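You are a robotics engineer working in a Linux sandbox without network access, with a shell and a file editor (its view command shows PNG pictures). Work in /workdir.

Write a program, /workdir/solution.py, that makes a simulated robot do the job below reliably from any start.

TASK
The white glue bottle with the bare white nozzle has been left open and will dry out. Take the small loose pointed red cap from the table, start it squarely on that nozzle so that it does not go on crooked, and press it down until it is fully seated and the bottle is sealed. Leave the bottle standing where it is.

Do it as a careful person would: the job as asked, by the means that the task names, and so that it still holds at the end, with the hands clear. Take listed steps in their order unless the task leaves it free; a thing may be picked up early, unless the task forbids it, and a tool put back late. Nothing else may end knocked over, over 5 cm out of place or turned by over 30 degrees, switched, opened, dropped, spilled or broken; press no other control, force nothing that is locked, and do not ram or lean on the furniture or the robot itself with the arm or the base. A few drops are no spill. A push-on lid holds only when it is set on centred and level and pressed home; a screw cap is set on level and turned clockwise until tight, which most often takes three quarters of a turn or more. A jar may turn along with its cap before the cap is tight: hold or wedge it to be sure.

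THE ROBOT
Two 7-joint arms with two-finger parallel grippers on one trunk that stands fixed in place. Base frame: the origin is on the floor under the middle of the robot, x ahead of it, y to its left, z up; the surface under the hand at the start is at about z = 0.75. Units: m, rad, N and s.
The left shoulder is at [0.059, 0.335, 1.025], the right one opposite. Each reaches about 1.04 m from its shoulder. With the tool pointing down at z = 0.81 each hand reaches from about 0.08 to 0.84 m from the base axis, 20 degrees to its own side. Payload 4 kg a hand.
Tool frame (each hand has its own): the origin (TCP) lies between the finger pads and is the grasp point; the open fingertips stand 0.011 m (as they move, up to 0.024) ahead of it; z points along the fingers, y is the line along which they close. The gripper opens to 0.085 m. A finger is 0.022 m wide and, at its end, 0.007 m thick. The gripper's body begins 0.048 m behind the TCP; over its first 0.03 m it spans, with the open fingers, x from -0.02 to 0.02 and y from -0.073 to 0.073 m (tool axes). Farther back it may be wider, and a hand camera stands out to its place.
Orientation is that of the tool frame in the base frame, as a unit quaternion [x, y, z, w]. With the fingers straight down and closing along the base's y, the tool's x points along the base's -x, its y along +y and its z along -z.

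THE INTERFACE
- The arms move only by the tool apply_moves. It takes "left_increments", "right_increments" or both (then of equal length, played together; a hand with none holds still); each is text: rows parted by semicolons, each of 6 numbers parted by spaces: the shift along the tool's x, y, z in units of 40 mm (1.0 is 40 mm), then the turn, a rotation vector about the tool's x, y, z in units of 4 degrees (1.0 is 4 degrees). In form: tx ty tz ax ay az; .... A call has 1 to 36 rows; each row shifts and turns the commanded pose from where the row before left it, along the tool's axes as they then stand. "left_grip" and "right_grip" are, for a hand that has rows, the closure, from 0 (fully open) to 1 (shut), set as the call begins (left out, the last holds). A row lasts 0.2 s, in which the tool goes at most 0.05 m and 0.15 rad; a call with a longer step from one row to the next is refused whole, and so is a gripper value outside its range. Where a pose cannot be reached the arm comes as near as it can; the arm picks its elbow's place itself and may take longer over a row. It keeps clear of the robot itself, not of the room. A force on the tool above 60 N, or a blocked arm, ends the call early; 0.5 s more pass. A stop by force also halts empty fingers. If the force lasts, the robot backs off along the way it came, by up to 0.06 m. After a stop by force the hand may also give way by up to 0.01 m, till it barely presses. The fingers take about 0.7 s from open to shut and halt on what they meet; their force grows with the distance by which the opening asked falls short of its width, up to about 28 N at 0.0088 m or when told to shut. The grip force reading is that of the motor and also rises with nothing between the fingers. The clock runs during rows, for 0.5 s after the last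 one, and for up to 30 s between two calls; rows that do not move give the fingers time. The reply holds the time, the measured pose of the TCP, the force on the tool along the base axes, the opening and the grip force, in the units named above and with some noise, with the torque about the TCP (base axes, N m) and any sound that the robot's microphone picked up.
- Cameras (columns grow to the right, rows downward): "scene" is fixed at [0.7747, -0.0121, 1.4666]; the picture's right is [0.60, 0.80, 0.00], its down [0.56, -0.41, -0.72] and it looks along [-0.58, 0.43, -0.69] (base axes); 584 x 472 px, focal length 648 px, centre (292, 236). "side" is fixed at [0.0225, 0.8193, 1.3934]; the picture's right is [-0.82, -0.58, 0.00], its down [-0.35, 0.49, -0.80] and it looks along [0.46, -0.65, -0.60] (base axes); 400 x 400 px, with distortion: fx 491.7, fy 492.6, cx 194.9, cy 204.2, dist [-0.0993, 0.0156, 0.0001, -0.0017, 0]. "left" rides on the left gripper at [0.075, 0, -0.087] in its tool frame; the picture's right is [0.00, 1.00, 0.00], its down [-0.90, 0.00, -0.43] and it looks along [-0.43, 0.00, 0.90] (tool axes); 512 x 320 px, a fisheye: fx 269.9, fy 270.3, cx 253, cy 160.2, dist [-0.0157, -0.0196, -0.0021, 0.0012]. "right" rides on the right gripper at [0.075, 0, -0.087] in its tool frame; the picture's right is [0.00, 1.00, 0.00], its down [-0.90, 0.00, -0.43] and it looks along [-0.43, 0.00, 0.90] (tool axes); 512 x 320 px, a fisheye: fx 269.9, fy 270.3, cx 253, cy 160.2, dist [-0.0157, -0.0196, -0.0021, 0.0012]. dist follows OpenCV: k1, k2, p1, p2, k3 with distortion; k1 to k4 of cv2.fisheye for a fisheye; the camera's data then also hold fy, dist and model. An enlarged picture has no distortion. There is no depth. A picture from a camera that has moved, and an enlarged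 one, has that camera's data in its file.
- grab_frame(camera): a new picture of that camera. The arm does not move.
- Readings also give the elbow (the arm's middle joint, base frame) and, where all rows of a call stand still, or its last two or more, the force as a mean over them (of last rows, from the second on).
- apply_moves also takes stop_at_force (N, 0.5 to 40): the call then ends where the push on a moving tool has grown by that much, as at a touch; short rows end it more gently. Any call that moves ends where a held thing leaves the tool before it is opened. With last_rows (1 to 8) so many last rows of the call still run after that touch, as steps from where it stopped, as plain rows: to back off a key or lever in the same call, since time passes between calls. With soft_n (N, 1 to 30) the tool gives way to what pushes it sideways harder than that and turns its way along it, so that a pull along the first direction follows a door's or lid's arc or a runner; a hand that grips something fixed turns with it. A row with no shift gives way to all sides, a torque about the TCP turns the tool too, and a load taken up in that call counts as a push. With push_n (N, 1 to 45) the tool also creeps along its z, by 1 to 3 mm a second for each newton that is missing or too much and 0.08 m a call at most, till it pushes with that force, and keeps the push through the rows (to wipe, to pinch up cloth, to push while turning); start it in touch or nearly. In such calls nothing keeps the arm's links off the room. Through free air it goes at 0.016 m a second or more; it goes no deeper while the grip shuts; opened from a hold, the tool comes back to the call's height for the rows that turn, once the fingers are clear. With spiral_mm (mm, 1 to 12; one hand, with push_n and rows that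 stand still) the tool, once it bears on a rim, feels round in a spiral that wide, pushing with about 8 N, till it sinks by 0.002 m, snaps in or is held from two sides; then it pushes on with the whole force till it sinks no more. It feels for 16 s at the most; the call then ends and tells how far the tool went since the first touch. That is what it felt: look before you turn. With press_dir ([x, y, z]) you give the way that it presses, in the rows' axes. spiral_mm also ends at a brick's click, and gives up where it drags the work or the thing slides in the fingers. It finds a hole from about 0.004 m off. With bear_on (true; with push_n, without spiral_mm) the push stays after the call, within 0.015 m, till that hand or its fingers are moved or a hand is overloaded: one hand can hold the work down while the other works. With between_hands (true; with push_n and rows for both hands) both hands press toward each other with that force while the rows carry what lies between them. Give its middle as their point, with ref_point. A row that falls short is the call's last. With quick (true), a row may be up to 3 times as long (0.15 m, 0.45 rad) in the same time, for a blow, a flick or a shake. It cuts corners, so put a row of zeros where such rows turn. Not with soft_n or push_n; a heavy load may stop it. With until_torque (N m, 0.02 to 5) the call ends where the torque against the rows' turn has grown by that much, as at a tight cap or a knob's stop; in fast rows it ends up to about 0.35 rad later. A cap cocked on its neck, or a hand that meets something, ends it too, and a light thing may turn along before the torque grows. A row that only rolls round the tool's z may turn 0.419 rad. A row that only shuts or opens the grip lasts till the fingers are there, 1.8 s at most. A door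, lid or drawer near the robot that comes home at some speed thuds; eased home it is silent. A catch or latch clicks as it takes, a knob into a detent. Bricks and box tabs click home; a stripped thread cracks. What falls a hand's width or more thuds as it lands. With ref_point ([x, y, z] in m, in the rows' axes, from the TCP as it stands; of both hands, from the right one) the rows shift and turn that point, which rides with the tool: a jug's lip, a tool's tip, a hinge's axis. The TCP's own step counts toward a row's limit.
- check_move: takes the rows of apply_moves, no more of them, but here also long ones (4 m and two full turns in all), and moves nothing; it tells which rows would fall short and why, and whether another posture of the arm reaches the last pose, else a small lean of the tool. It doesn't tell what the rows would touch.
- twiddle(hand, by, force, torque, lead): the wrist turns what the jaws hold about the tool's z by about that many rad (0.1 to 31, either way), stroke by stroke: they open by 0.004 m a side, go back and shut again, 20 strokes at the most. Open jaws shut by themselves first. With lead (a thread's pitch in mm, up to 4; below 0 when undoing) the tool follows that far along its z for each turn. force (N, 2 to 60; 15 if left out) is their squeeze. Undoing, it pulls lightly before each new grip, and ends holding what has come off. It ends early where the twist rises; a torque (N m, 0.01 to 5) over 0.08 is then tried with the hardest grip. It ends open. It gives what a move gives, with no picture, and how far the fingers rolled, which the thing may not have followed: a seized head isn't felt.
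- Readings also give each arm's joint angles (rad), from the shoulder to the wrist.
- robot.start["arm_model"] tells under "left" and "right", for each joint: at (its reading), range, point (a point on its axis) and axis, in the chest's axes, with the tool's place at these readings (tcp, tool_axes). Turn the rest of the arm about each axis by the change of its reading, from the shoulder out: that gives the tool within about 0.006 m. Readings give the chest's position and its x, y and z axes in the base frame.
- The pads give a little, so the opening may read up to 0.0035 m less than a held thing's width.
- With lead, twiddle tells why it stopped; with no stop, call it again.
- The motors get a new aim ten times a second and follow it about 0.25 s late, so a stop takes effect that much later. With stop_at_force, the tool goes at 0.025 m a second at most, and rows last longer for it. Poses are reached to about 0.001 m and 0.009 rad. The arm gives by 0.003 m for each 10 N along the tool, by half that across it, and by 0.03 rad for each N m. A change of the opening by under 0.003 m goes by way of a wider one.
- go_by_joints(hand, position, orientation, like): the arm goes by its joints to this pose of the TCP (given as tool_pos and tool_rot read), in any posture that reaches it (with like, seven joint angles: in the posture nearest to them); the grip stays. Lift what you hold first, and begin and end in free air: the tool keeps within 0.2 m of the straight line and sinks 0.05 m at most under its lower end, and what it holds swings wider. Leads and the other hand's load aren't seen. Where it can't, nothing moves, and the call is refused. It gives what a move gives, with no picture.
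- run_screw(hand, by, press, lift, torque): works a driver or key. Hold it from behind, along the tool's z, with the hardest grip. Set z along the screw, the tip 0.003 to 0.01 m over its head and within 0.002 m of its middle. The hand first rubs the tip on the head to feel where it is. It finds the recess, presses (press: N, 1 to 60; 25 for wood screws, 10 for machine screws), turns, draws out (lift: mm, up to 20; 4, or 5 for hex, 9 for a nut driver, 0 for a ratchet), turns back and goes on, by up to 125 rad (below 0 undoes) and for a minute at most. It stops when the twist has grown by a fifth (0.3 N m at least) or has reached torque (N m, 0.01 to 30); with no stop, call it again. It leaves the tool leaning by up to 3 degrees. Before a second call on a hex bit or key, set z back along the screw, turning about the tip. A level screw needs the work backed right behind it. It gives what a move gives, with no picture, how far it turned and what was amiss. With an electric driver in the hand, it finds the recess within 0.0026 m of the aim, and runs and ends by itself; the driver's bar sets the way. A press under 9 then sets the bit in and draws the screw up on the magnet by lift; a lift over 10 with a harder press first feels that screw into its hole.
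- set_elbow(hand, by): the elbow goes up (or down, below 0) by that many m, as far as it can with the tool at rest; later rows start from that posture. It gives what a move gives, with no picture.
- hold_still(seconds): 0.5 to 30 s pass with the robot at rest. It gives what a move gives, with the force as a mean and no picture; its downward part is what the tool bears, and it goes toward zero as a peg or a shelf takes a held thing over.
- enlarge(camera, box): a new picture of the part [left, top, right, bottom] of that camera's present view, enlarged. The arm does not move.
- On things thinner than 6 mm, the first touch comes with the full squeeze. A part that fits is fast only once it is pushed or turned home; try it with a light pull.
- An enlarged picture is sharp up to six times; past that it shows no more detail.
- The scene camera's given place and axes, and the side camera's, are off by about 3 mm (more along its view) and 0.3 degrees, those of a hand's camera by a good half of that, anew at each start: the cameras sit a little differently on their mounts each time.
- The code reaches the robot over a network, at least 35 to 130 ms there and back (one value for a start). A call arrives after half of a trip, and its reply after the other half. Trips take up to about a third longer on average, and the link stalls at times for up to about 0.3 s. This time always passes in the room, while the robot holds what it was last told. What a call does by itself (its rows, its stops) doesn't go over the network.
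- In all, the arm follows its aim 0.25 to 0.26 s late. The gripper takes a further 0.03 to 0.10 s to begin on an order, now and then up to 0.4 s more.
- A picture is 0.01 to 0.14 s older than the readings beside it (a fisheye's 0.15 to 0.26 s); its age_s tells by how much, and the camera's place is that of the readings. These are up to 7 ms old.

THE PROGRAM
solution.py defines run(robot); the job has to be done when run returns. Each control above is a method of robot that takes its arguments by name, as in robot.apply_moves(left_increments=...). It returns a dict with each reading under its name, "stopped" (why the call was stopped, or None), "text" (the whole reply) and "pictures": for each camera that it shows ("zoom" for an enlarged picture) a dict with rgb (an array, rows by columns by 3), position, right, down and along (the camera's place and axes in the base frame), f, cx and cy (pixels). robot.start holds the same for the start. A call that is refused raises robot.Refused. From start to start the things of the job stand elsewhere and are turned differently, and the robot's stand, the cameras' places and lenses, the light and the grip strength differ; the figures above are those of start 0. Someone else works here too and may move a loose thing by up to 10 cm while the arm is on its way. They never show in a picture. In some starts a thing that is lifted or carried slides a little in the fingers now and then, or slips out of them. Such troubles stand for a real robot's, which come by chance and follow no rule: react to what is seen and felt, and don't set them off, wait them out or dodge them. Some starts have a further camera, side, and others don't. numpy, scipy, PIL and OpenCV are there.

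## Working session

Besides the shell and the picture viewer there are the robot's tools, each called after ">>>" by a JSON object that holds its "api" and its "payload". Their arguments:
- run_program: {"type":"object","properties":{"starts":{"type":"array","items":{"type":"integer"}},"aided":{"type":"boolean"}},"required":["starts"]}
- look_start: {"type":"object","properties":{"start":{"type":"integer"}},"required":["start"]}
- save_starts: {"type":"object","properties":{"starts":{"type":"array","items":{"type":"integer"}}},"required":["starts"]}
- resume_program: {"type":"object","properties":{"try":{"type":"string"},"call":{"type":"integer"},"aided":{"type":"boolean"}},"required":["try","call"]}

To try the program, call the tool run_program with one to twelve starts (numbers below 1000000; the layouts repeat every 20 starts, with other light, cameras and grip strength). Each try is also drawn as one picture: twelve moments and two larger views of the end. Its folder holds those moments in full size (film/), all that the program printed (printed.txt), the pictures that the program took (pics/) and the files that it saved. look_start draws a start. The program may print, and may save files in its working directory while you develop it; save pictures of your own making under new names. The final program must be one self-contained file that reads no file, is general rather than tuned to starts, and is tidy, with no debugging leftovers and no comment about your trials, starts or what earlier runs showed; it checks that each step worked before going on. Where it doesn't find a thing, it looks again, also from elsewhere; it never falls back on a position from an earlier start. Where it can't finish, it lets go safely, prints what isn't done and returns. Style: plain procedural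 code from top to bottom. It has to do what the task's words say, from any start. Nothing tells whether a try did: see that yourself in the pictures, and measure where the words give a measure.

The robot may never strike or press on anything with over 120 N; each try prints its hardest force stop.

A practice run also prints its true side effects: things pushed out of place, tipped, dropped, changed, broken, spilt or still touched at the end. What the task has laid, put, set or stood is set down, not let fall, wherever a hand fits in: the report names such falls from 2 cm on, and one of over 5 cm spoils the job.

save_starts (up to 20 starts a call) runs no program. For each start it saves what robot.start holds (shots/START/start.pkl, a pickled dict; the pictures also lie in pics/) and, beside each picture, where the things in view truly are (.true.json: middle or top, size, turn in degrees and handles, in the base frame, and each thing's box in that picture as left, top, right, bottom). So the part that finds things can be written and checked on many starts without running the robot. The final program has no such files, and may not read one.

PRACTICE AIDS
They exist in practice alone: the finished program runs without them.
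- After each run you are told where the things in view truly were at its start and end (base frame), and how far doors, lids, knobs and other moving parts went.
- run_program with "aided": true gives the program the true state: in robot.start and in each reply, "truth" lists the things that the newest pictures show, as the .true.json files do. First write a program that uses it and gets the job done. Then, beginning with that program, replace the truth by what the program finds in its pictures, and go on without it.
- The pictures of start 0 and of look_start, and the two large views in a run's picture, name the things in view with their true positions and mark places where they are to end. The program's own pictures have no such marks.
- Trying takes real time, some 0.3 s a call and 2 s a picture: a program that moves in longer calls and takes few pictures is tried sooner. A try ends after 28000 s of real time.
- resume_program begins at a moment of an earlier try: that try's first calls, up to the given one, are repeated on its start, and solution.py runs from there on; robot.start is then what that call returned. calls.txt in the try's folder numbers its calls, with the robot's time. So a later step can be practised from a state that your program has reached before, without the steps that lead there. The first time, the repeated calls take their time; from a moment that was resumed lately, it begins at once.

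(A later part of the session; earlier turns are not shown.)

View /tmp/a.png

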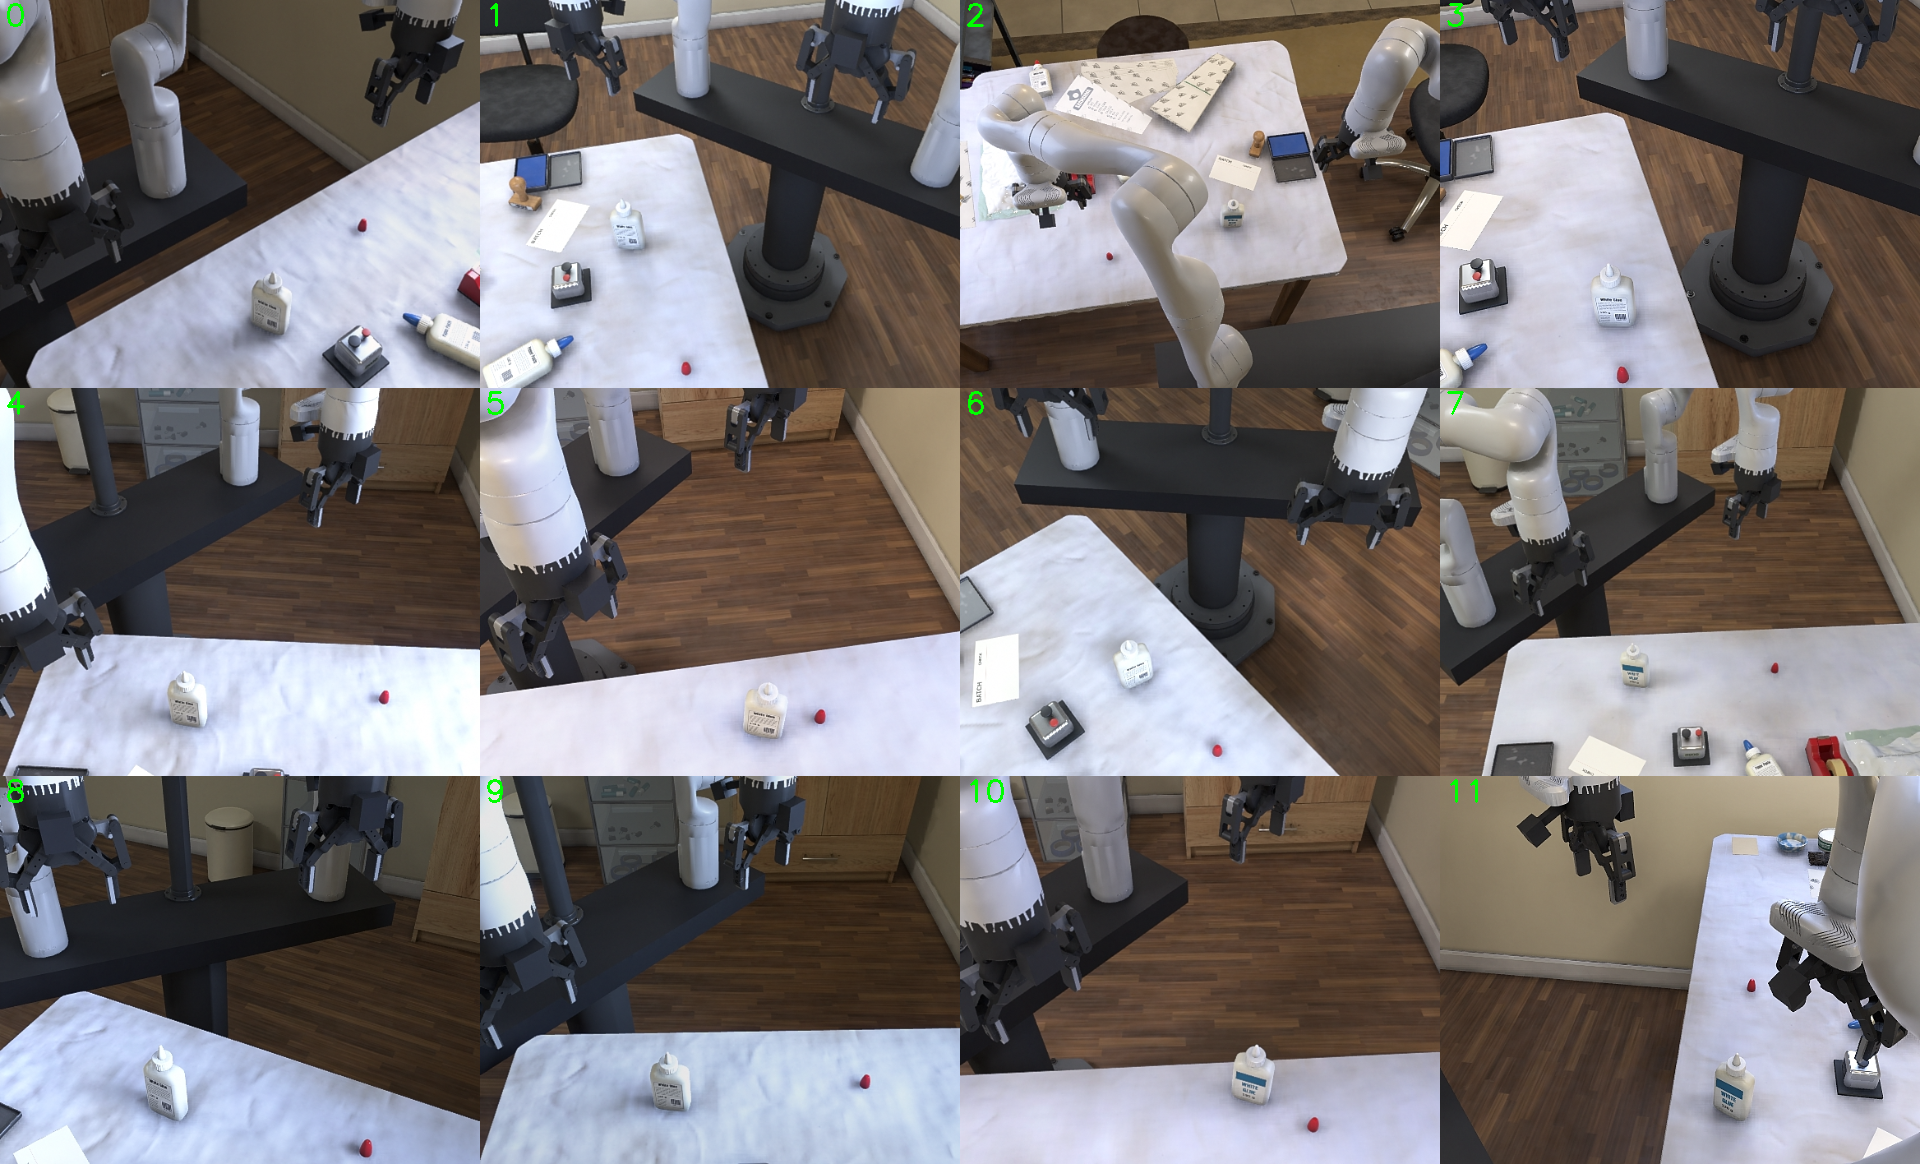

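View /tmp/b.png

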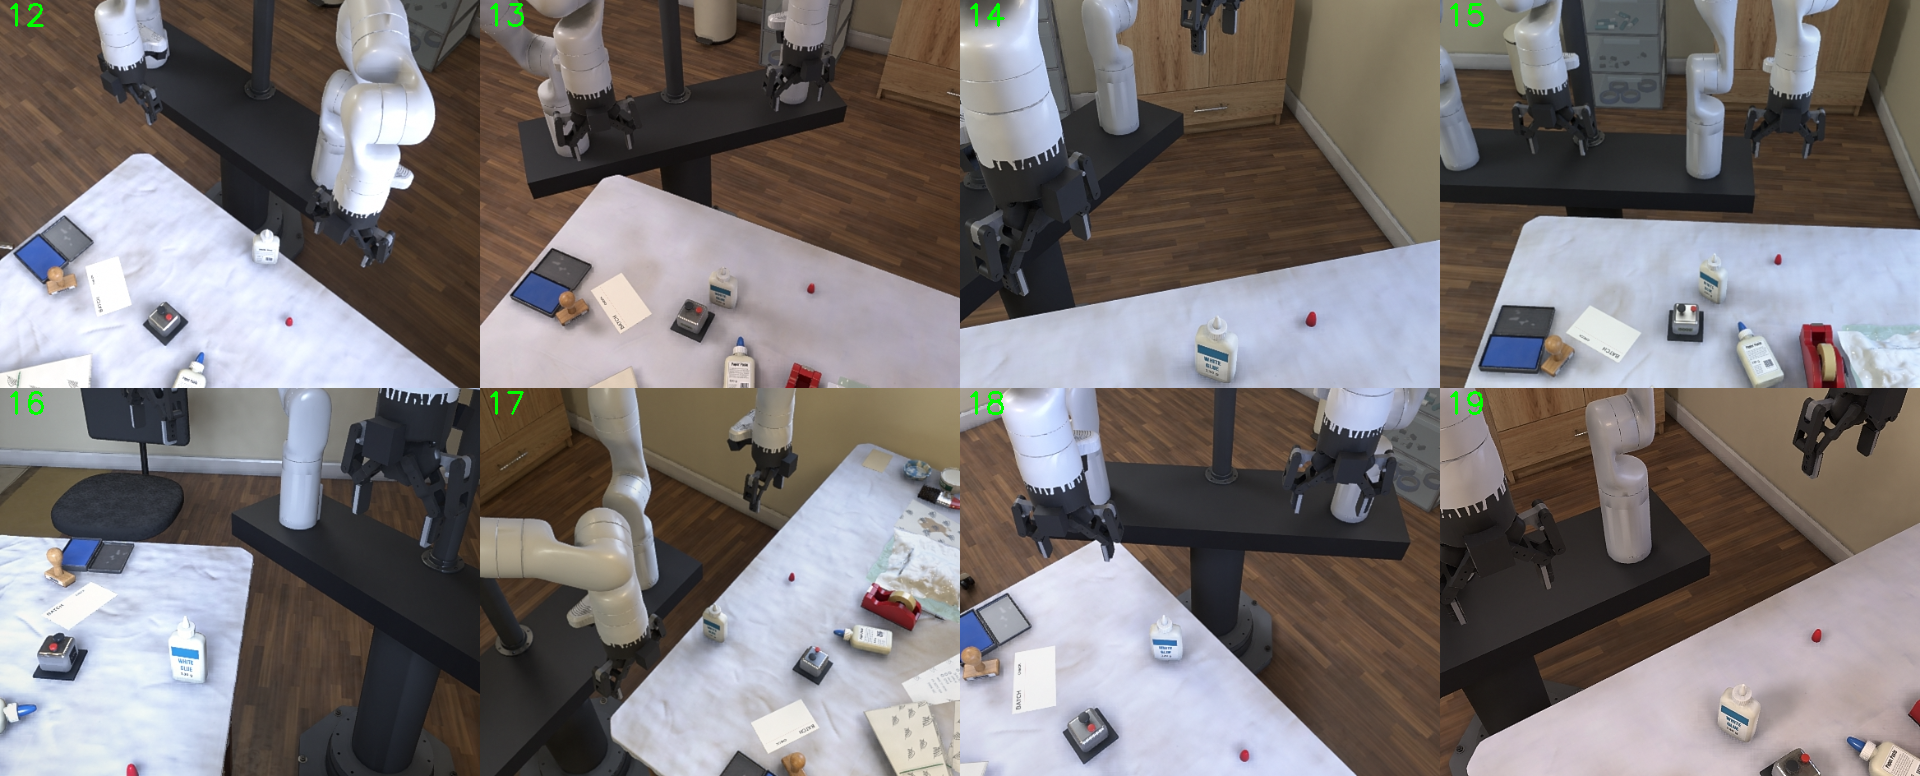

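```bash
cd /workdir; cat > /tmp/m.py <<'E'
import cv2,numpy as np
for cam,sz,nc in (('left',(480,300),4),('right',(480,300),4),('side',(380,380),5)):
    ims=[]
    for i in range(20):
        im=cv2.imread(f'shots/{i}/pics/000_{cam}.png'); print(cam,im.shape,end=';'); im=cv2.resize(im,sz); cv2.putText(im,str(i),(5,25),0,1,(0,255,0),2); ims.append(im)
    cv2.imwrite(f'/tmp/{cam}.png',np.vstack([np.hstack(ims[r*nc:r*nc+nc]) for r in range(20//nc)]))
E
python3 /tmp/m.py; python3 -c "
import pickle,numpy as np
from scipy.spatial.transform import Rotation as R
for i in range(20):
    s=pickle.load(open(f'shots/{i}/start.pkl','rb'))
    o=[]
    for h in ['left','right']:
        p=s['pictures'][h]; Rm=R.from_quat(s[h+'_tool_rot']).as_matrix()
        o+=[np.round(Rm.T@(p['position']-s[h+'_tool_pos']),4),np.round(Rm.T@p['along'],3),p['f'],p.get('model')]
    print(i,*o, s['pictures']['scene']['f'],s['pictures']['scene'].get('model'),s['pictures']['side'].get('model'))
"
```

```text
left (320, 512, 3);left (320, 512, 3);left (320, 512, 3);left (320, 512, 3);left (320, 512, 3);left (320, 512, 3);left (320, 512, 3);left (320, 512, 3);left (320, 512, 3);left (320, 512, 3);left (320, 512, 3);left (320, 512, 3);left (320, 512, 3);left (320, 512, 3);left (320, 512, 3);left (320, 512, 3);left (320, 512, 3);left (320, 512, 3);left (320, 512, 3);left (320, 512, 3);right (320, 512, 3);right (320, 512, 3);right (320, 512, 3);right (320, 512, 3);right (320, 512, 3);right (320, 512, 3);right (320, 512, 3);right (320, 512, 3);right (320, 512, 3);right (320, 512, 3);right (320, 512, 3);right (320, 512, 3);right (320, 512, 3);right (320, 512, 3);right (320, 512, 3);right (320, 512, 3);right (320, 512, 3);right (320, 512, 3);right (320, 512, 3);right (320, 512, 3);side (400, 400, 3);side (400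, 400, 3);side (400, 400, 3);side (400, 400, 3);side (400, 400, 3);side (400, 400, 3);side (400, 400, 3);side (400, 400, 3);side (400, 400, 3);side (400, 400, 3);side (400, 400, 3);side (400, 400, 3);side (400, 400, 3);side (400, 400, 3);side (400, 400, 3);side (400, 400, 3);side (400, 400, 3);side (400, 400, 3);side (400, 400, 3);side (400, 400, 3);0 [ 0.0746 -0.0004 -0.0872] [-0.431  0.001  0.902] 269.9 fisheye [ 0.0748  0.0002 -0.0864] [-0.431  0.001  0.902] 269.9 fisheye 648.4 None radial
1 [ 0.0746 -0.0002 -0.0874] [-0.43  -0.001  0.903] 269.9 fisheye [ 0.0751  0.0006 -0.0864] [-0.431 -0.     0.903] 269.9 fisheye 552.5 None radial
2 [ 0.0745 -0.0003 -0.0873] [-0.429  0.001  0.903] 269.9 fisheye [ 0.075   0.0003 -0.0864] [-0.429  0.001  0.903] 269.9 fisheye 648.4 None radial
3 [ 0.0756  0.0007 -0.0873] [-0.429 -0.001  0.903] 269.9 fisheye [ 0.0751 -0.0004 -0.0863] [-0.43  -0.001  0.903] 269.9 fisheye 648.4 None radial
4 [ 0.0758  0.     -0.0875] [-0.43   0.001  0.903] 269.9 fisheye [ 0.0751 -0.0004 -0.0865] [-0.43   0.001  0.903] 269.9 fisheye 637.2 None radial
5 [ 0.0752 -0.0003 -0.0875] [-0.43  -0.003  0.903] 269.9 fisheye [ 0.0747 -0.0001 -0.0862] [-0.431 -0.002  0.902] 269.9 fisheye 648.4 None radial
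6 [ 0.0742 -0.0002 -0.0872] [-0.431  0.002  0.902] 269.9 fisheye [ 0.0754  0.0004 -0.0861] [-0.431  0.003  0.902] 269.9 fisheye 595.8 None radial
7 [ 0.0741  0.0001 -0.0873] [-0.43   0.     0.903] 269.9 fisheye [ 0.075   0.0001 -0.0866] [-0.429  0.001  0.903] 269.9 fisheye 648.4 None radial
8 [ 0.0741  0.0002 -0.0873] [-0.431 -0.001  0.902] 269.9 fisheye [ 0.0754  0.0001 -0.086 ] [-0.431 -0.     0.902] 269.9 fisheye 648.4 None radial
9 [ 0.0754 -0.0008 -0.0876] [-0.431 -0.001  0.902] 269.9 fisheye [ 0.0746  0.0002 -0.0859] [-0.43  -0.     0.903] 269.9 fisheye 626.0 None radial
10 [ 0.0747  0.0005 -0.0872] [-0.432  0.     0.902] 269.9 fisheye [ 0.0757  0.0001 -0.0863] [-0.431  0.001  0.902] 269.9 fisheye 648.4 None radial
11 [ 0.0761  0.     -0.0873] [-0.43  -0.001  0.903] 269.9 fisheye [ 0.0752 -0.0008 -0.0858] [-0.429 -0.     0.903] 269.9 fisheye 648.4 None radial
12 [ 0.0749  0.0007 -0.0873] [-0.432  0.001  0.902] 269.9 fisheye [ 0.0756 -0.0001 -0.0863] [-0.432  0.001  0.902] 269.9 fisheye 648.4 None radial
13 [ 0.0742  0.0005 -0.0868] [-0.429  0.     0.903] 269.9 fisheye [ 0.0753  0.0002 -0.086 ] [-0.428  0.001  0.904] 269.9 fisheye 648.4 None radial
14 [ 0.0743  0.0004 -0.0874] [-0.43  -0.     0.903] 269.9 fisheye [ 0.0753  0.0005 -0.0863] [-0.43  -0.001  0.903] 269.9 fisheye 603.6 None radial
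15 [ 0.0743  0.0004 -0.087 ] [-0.429 -0.     0.903] 269.9 fisheye [ 0.0755  0.0003 -0.0863] [-0.429 -0.001  0.903] 269.9 fisheye 648.4 None radial
16 [ 0.0744 -0.0004 -0.0874] [-0.431  0.     0.902] 269.9 fisheye [ 0.0751  0.0007 -0.0856] [-0.431  0.     0.902] 269.9 fisheye 643.8 None radial
17 [ 0.0743  0.0002 -0.0874] [-0.431  0.002  0.902] 269.9 fisheye [ 0.0752  0.0004 -0.0864] [-0.431  0.002  0.902] 269.9 fisheye 648.4 None radial
18 [ 0.0757 -0.0003 -0.0874] [-0.431 -0.001  0.902] 269.9 fisheye [ 0.0748  0.     -0.0866] [-0.431 -0.001  0.902] 269.9 fisheye 548.6 None radial
19 [ 0.0759 -0.0003 -0.0872] [-0.43  -0.002  0.903] 269.9 fisheye [ 0.0749 -0.0006 -0.0863] [-0.43  -0.002  0.903] 269.9 fisheye 648.4 None radial
```

View /tmp/left.png

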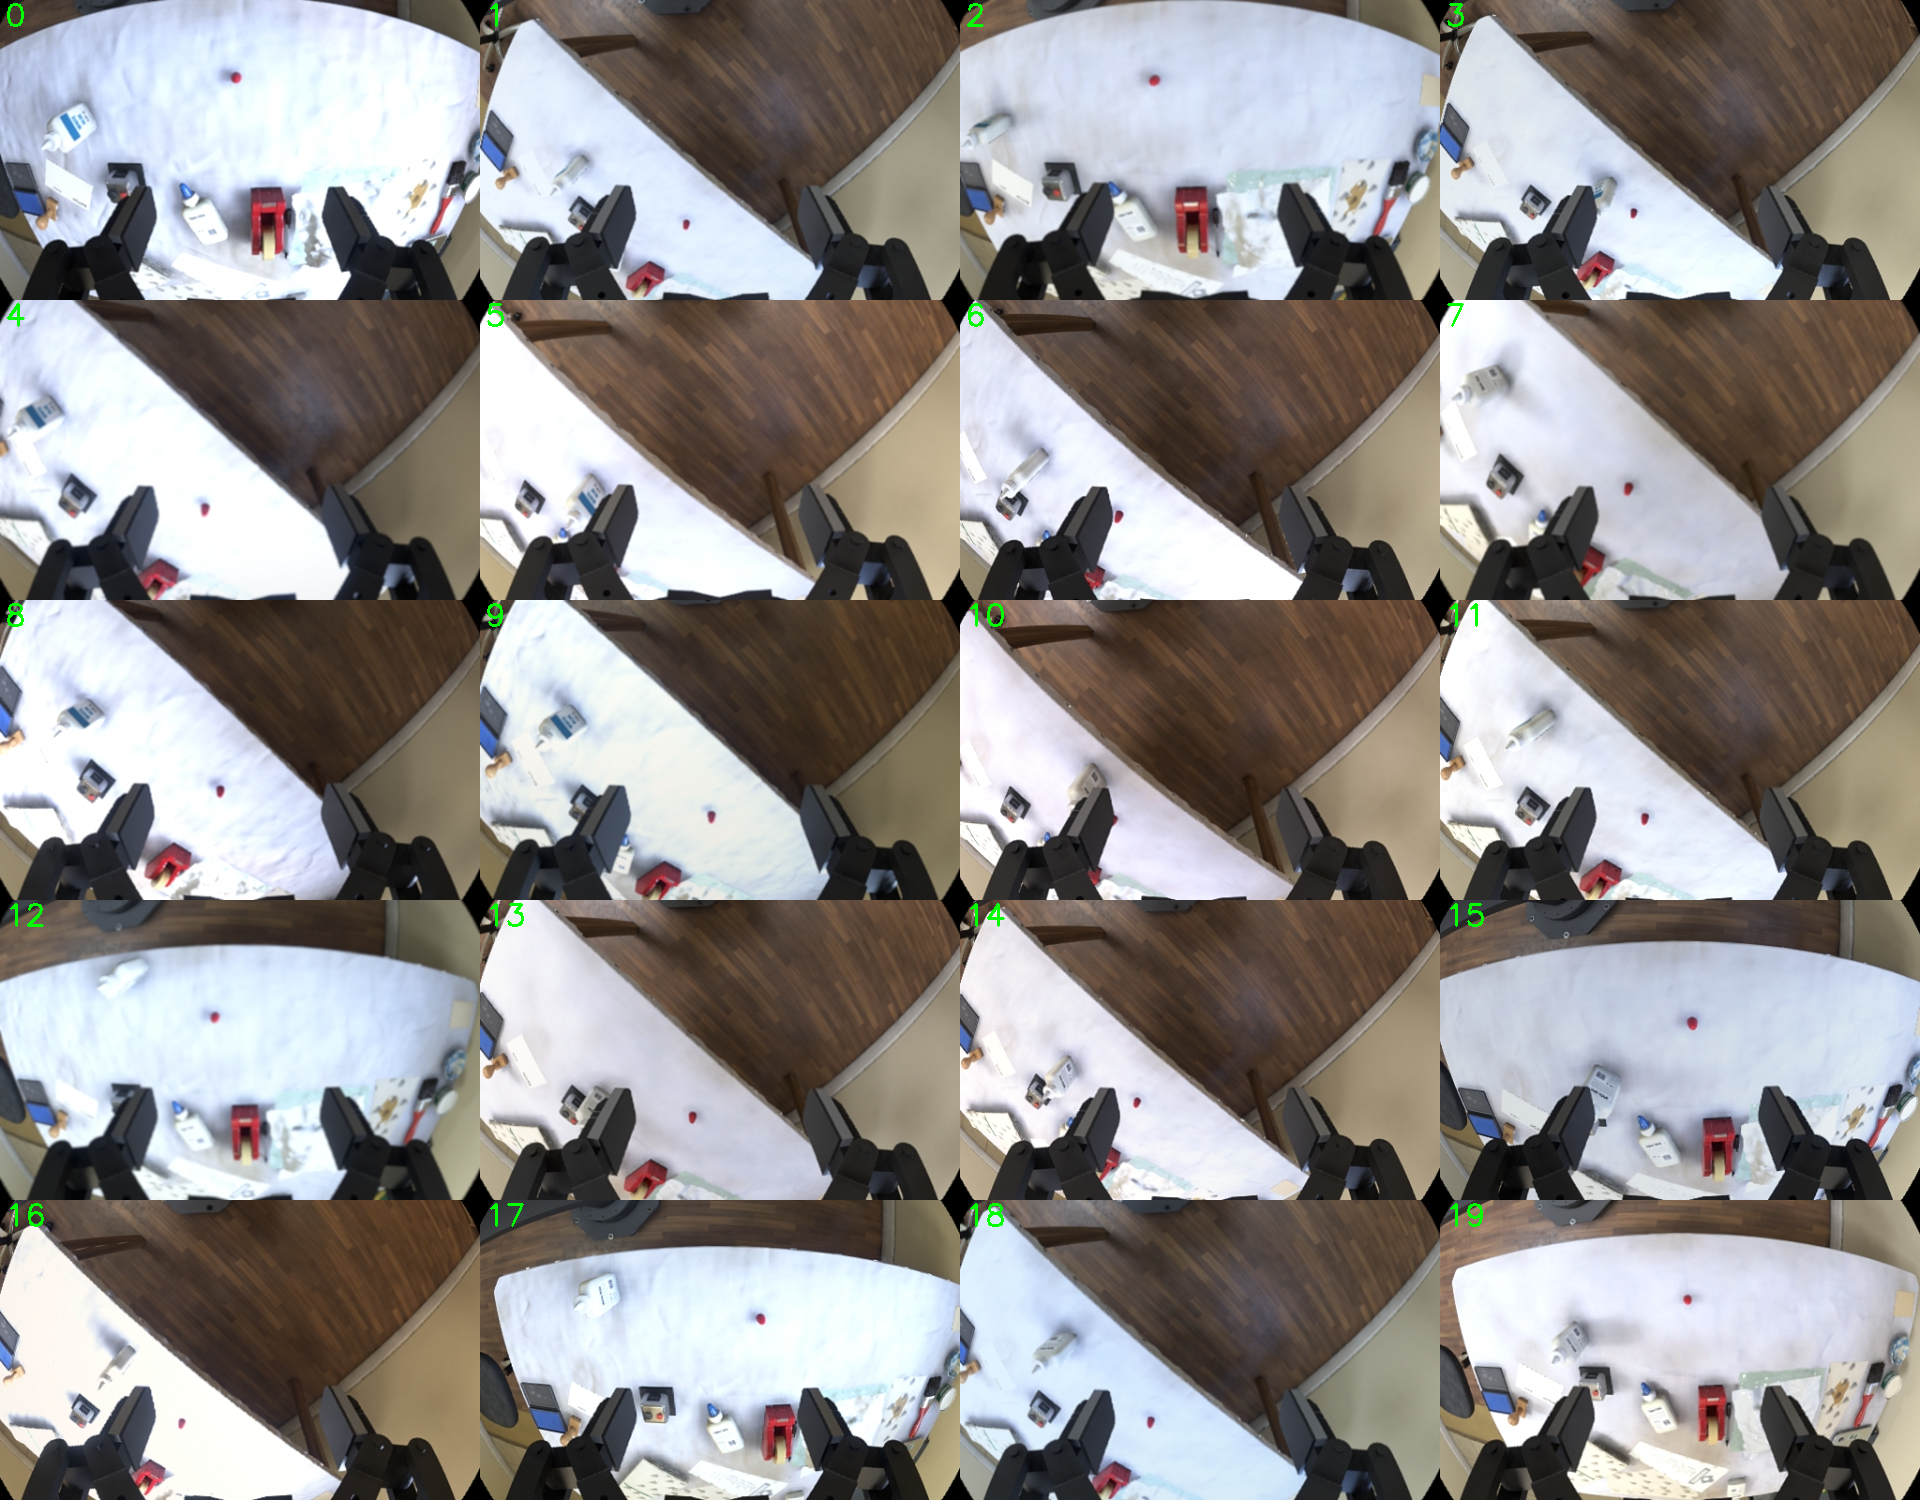

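View /tmp/side.png

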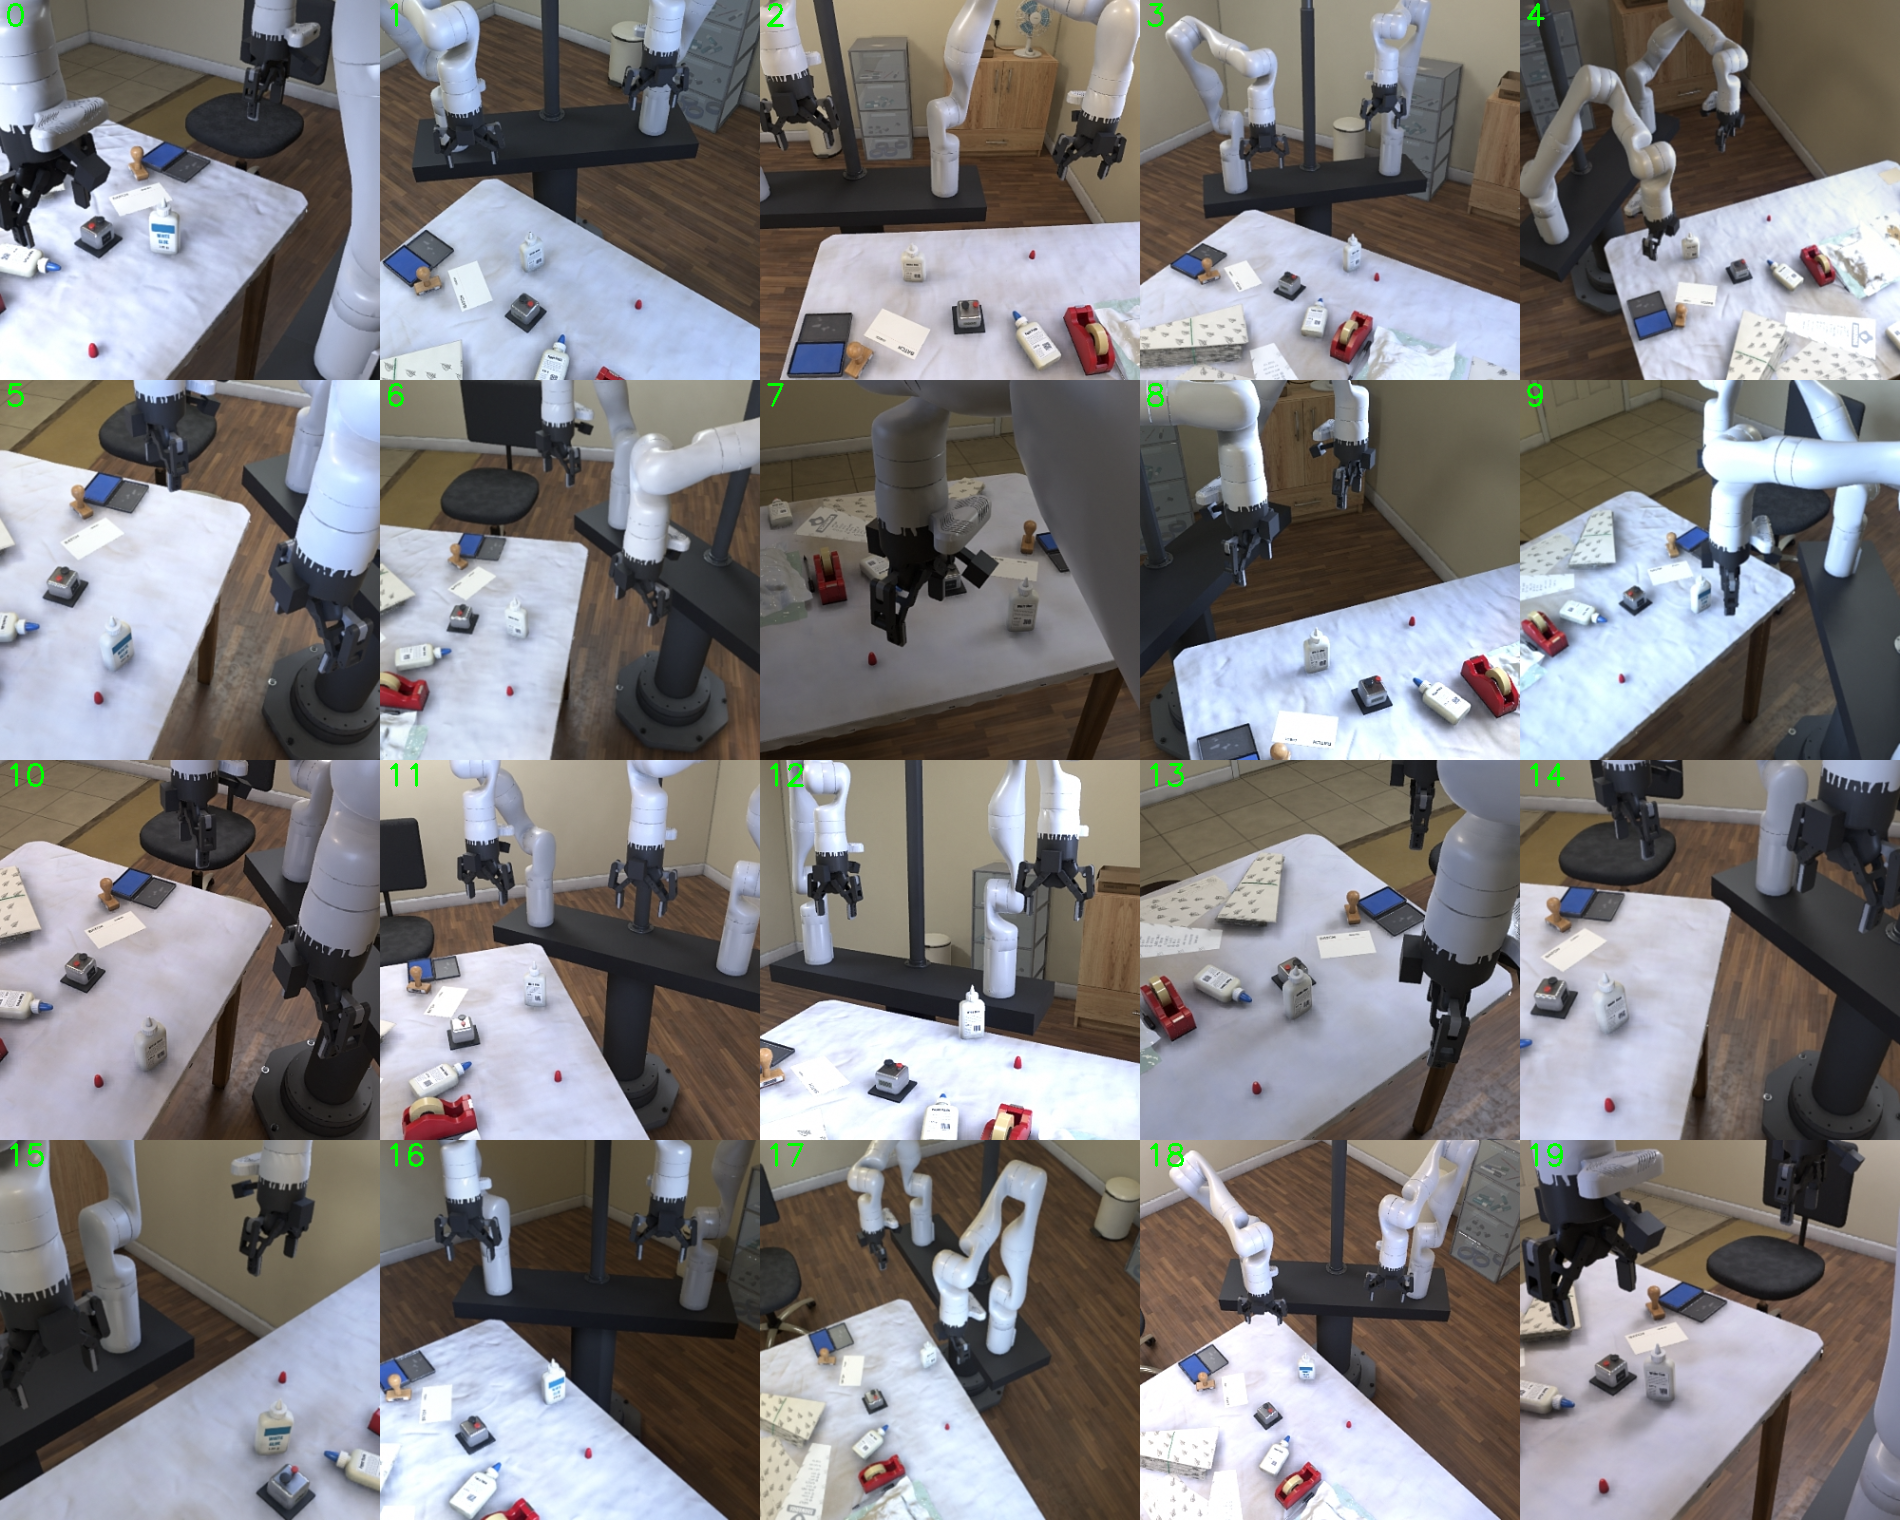

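```bash
mkdir -p /workdir/dev; cd /workdir; cat > dev/base.py <<'E'
import numpy as np, cv2, pickle, json
from scipy.spatial.transform import Rotation as Rot

def pose(r,h): return np.array(r[h+'_tool_pos'],float), Rot.from_quat(r[h+'_tool_rot'])
def down(yaw): return Rot.from_euler('z',yaw)*Rot.from_quat([0,1,0,0])
def rows(p0,R0,p1,R1,step=0.04,turn=0.12):
    rv=(R0.inv()*R1).as_rotvec()
    n=max(1,int(np.ceil(max(np.linalg.norm(p1-p0)/step,np.linalg.norm(rv)/turn))))
    out=[]
    for i in range(n):
        R=R0*Rot.from_rotvec(rv*i/n)
        d=R.inv().apply((p1-p0)/n)/0.04
        out.append(' '.join('%.5f'%v for v in [*d,*(np.degrees(rv/n)/4)]))
    return out
def project(c,P):
    d=np.atleast_2d(P)-np.array(c['position'])
    x,y,z=d@np.array(c['right']),d@np.array(c['down']),d@np.array(c['along'])
    fy=c.get('fy',c['f'])
    if c.get('model')=='fisheye':
        r=np.hypot(x,y)+1e-12; t=np.arctan2(r,z); k=c['dist']
        s=t*(1+k[0]*t**2+k[1]*t**4+k[2]*t**6+k[3]*t**8)/r
        a,b=x*s,y*s
    else:
        a,b=x/z,y/z
        if 'dist' in c:
            k=c['dist']; r2=a*a+b*b; s=1+k[0]*r2+k[1]*r2**2+k[4]*r2**3
            a,b=a*s+2*k[2]*a*b+k[3]*(r2+2*a*a), b*s+k[2]*(r2+2*b*b)+2*k[3]*a*b
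    return np.c_[c['cx']+c['f']*a,c['cy']+fy*b]
class B:
    def __init__(s,robot):
        s.robot=robot; s.r=robot.start
        s.cmd={h:pose(s.r,h) for h in ('left','right')}
        s.truth={}; s.note(s.r)
    def note(s,r):
        s.r={**s.r,**r}
        t=r.get('truth')
        if t:
            if isinstance(t,dict): t=t.get('things',t)
            for x in t: s.truth[x['name']]=x
        return r
    def go(s,h,p,R,step=0.04,**k):
        p=np.array(p,float); rs=rows(*s.cmd[h],p,R,step)
        for i in range(0,len(rs),36):
            r=s.note(s.robot.apply_moves(**{h+'_increments':';'.join(rs[i:i+36])},**k))
        s.cmd[h]=(p,R)
        q,Q=pose(r,h)
        print('go',h,np.round(p,4),'err',np.round((q-p)*1000,1),np.round(np.degrees((Q*R.inv()).as_rotvec()),2),r['stopped'],r[h+'_ft_force'],r[h+'_gripper_width'],list(r.get('pictures',{})))
        if r['stopped']: s.cmd[h]=(q,Q)
        return r
    def zoom(s,cam,P,half):
        c=s.note(s.robot.grab_frame(camera=cam))['pictures'][cam]
        u,v=project(c,P)[0]; H,W=c['rgb'].shape[:2]
        u=min(max(u,half),W-half);v=min(max(v,half),H-half)
        z=s.robot.enlarge(camera=cam,box=[int(u-half),int(v-half),int(u+half),int(v+half)])['pictures']['zoom']
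        print({a:(b.shape if a=='rgb' else b) for a,b in z.items()},[int(u-half),int(v-half),int(u+half),int(v+half)])
        return z
E
cat dev/base.py > solution.py; cat >> solution.py <<'E'
def run(robot):
    b=B(robot)
    print(str(robot.start['truth'])[:500])
    bo=np.array(b.truth['spare glue bottle']['centre']); cap=np.array(b.truth['spare glue cap']['centre'])
    b.zoom('scene',bo,50); b.zoom('scene',cap,25); b.zoom('side',bo,40)
    r=b.go('left',cap+[0,0,0.08],down(0)); print(r['text'])
    b.zoom('left',cap,45)
    b.go('left',cap+[0,0,0.2],down(0))
    b.go('right',[0.37,-0.1,1.05],down(0))
    tip=np.array([bo[0],bo[1],0.879])
    b.go('left',tip+[0,0,0.1],down(0))
    b.zoom('left',tip,50)
    b.go('left',tip+[0,0,0.03],down(0))
    b.zoom('left',tip,50)
    b.go('left',tip+[-0.06,0,0.01],down(0))
    b.zoom('left',tip,50)
    b.go('left',tip+[-0.06,0,0.1],down(0))
    R=down(-np.pi/2)*Rot.from_euler('y',-np.radians(50))
    print(R.as_matrix())
    b.go('left',tip+[0,0.1,0.05],R)
    b.go('left',tip+[0,0.06,0.0],R)
    b.zoom('left',tip-[0,0,0.02],60)
    print(b.truth['spare glue bottle'])
E
```

```text
(no output)
```

>>> {"api": "run_program", "payload": {"starts": [0], "aided": true}}

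```text
start 0: the program ran to its end; ended at 17 s after 25 calls; force stops 0; side effects: none; picture: runs/002_start0/film.png
truly, at the start (base frame, m): spare glue bottle middle [0.443, 0.293, 0.814], turned 27.0 degrees; spare glue cap middle [0.39, 0.55, 0.763], turned 90.0 degrees; paste cap middle [0.572, 0.465, 0.765], turned 112.0 degrees; clear key middle [0.561, 0.369, 0.803], slid to -0.0 (shut 0.0, open 0.006); count key middle [0.561, 0.346, 0.804], slid to -0.0 (shut 0.0, open 0.006); tape roll middle [0.66, 0.606, 0.802], turned to -0.0 degrees (shut 0.0, open 360.0); tape dispenser middle [0.642, 0.605, 0.782], turned -178.0 degrees; ink pad middle [0.61, 0.035, 0.758], turned 90.0 degrees; batch card middle [0.588, 0.195, 0.75], turned -118.0 degrees; paper paste bottle middle [0.625, 0.486, 0.765], turned 112.0 degrees; tally counter middle [0.565, 0.355, 0.773], turned 90.0 degrees; rubber stamp middle [0.655, 0.122, 0.789], turned 152.0 degrees; pen cap middle [0.643, 0.648, 0.757], turned 89.0 degrees; ballpoint pen middle [0.697, 0.653, 0.755], turned 89.0 degrees; clear plastic bag middle [0.674, 0.768, 0.772]; banded pouch stack middle [0.698, 0.754, 0.774], turned 90.0 degrees
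truly, at the end (base frame, m): spare glue bottle middle [0.443, 0.293, 0.814], turned 27.0 degrees; count key middle [0.561, 0.346, 0.804], slid to -0.0 (shut 0.0, open 0.006); clear key middle [0.561, 0.369, 0.803], slid to -0.0 (shut 0.0, open 0.006); tally counter middle [0.565, 0.355, 0.773], turned 90.0 degrees; paste cap middle [0.572, 0.465, 0.765], turned 112.0 degrees; spare glue cap middle [0.39, 0.55, 0.763], turned 90.0 degrees; batch card middle [0.588, 0.195, 0.75], turned -118.0 degrees; paper paste bottle middle [0.625, 0.486, 0.765], turned 112.0 degrees; rubber stamp middle [0.655, 0.122, 0.789], turned 152.0 degrees; tape dispenser middle [0.642, 0.605, 0.782], turned -178.0 degrees; tape roll middle [0.66, 0.606, 0.802], turned to -0.0 degrees (shut 0.0, open 360.0); ink pad middle [0.61, 0.035, 0.758], turned 90.0 degrees; banded sleeve middle [0.854, 0.263, 0.787]; banded sleeve middle [0.854, 0.263, 0.789]; bundle's top sleeve middle [0.856, 0.262, 0.79]; banded sleeve middle [0.857, 0.261, 0.789]
truly, parts that move: clear key slides from 0 (shut) to 6 (open) mm: -0 at the start, -0 to -0 on the way, -0 at the end; count key slides from 0 (shut) to 6 (open) mm: -0 at the start, -0 to -0 on the way, -0 at the end; tape roll turns from 0 (shut) to 360 (open) degrees: -0 at the start, -0 to -0 on the way, -0 at the end
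[0.3159, 0.5487, 0.9266]), 'right': array([-1.8e-03,  1.0e+00, -2.0e-04]), 'down': array([0.9027, 0.0017, 0.4303]), 'along': array([ 4.303e-01,  5.000e-04, -9.027e-01]), 'f': 1501.3, 'cx': 250.2, 'cy': 291.6, 'age_s': 0.209, 'rgb': (512, 512, 3)} [209, 109, 299, 199]
go left [0.39  0.55  0.963] err [ 1.4 -0.9 -2.3] [ 0.11 -0.11  0.  ] None [0.7, -0.1, 0.4] 0.0851 []
go right [ 0.37 -0.1   1.05] err [-0.3 -0.2  0.2] [0.11 0.   0.  ] None [-0.4, 0.1, 0.3] 0.085 []
go left [0.443 0.293 0.979] err [-0.9 -1.2 -1.4] [0.11 0.   0.11] None [0.7, -0.1, 0.7] 0.0851 []
{'position': array([0.3676, 0.2913, 1.0647]), 'right': array([-1.9e-03,  1.0e+00,  9.0e-04]), 'down': array([0.9024, 0.0013, 0.431 ]), 'along': array([ 0.431 ,  0.0017, -0.9024]), 'f': 1336.0, 'cx': 245.2, 'cy': 340.0, 'age_s': 0.199, 'rgb': (512, 512, 3)} [205, 94, 305, 194]
go left [0.443 0.293 0.909] err [-0.6 -0.7 -2.1] [0.   0.11 0.11] None [-0.2, 0.2, 0.5] 0.0851 []
{'position': array([0.3679, 0.2916, 0.9944]), 'right': array([-1.9e-03,  1.0e+00,  2.0e-04]), 'down': array([0.9029, 0.0016, 0.4299]), 'along': array([ 4.299e-01,  9.000e-04, -9.029e-01]), 'f': 1315.6, 'cx': 245.4, 'cy': 76.5, 'age_s': 0.219, 'rgb': (512, 512, 3)} [205, 145, 305, 245]
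go left [0.383 0.293 0.889] err [-0.7 -0.8 -0.9] [ 0.   -0.11  0.  ] None [-1.0, -0.6, 0.8] 0.0851 []
{'position': array([0.3076, 0.2918, 0.9755]), 'right': array([-1.7e-03,  1.0e+00, -1.0e-04]), 'down': array([0.902 , 0.0016, 0.4318]), 'along': array([ 4.317e-01,  6.000e-04, -9.020e-01]), 'f': 1103.1, 'cx': 250.9, 'cy': -248.3, 'age_s': 0.2, 'rgb': (512, 512, 3)} [204, 220, 304, 320]
go left [0.383 0.293 0.979] err [-0.4  0.  -2.2] [ 0.   -0.11  0.11] None [0.2, 0.3, -0.6] 0.0851 []
[[-1.66533454e-16  1.00000000e+00  1.11022302e-16]
 [ 6.42787610e-01  1.66533454e-16 -7.66044443e-01]
 [-7.66044443e-01 -1.11022302e-16 -6.42787610e-01]]
go left [0.443 0.393 0.929] err [0.9 0.6 0.3] [ 0.06 -0.29 -0.04] None [0.3, -0.8, 0.1] 0.0851 []
go left [0.443 0.353 0.879] err [ 1.2  0.4 -1.8] [-0.01  0.22  0.08] None [0.4, 0.1, -0.3] 0.0851 []
{'position': array([0.4447, 0.468 , 0.8762]), 'right': array([ 1.    ,  0.0015, -0.0028]), 'down': array([ 0.0031, -0.2526,  0.9676]), 'along': array([ 8.000e-04, -9.676e-01, -2.526e-01]), 'f': 1072.1, 'cx': 269.1, 'cy': 75.4, 'age_s': 0.205, 'rgb': (512, 512, 3)} [190, 142, 310, 262]
{'name': 'spare glue bottle', 'centre': [0.443, 0.293, 0.814], 'size': [0.057, 0.03, 0.129], 'yaw': 27.0, 'tilt': 0, 'foot_top_z': [0.75, 0.879]}
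```

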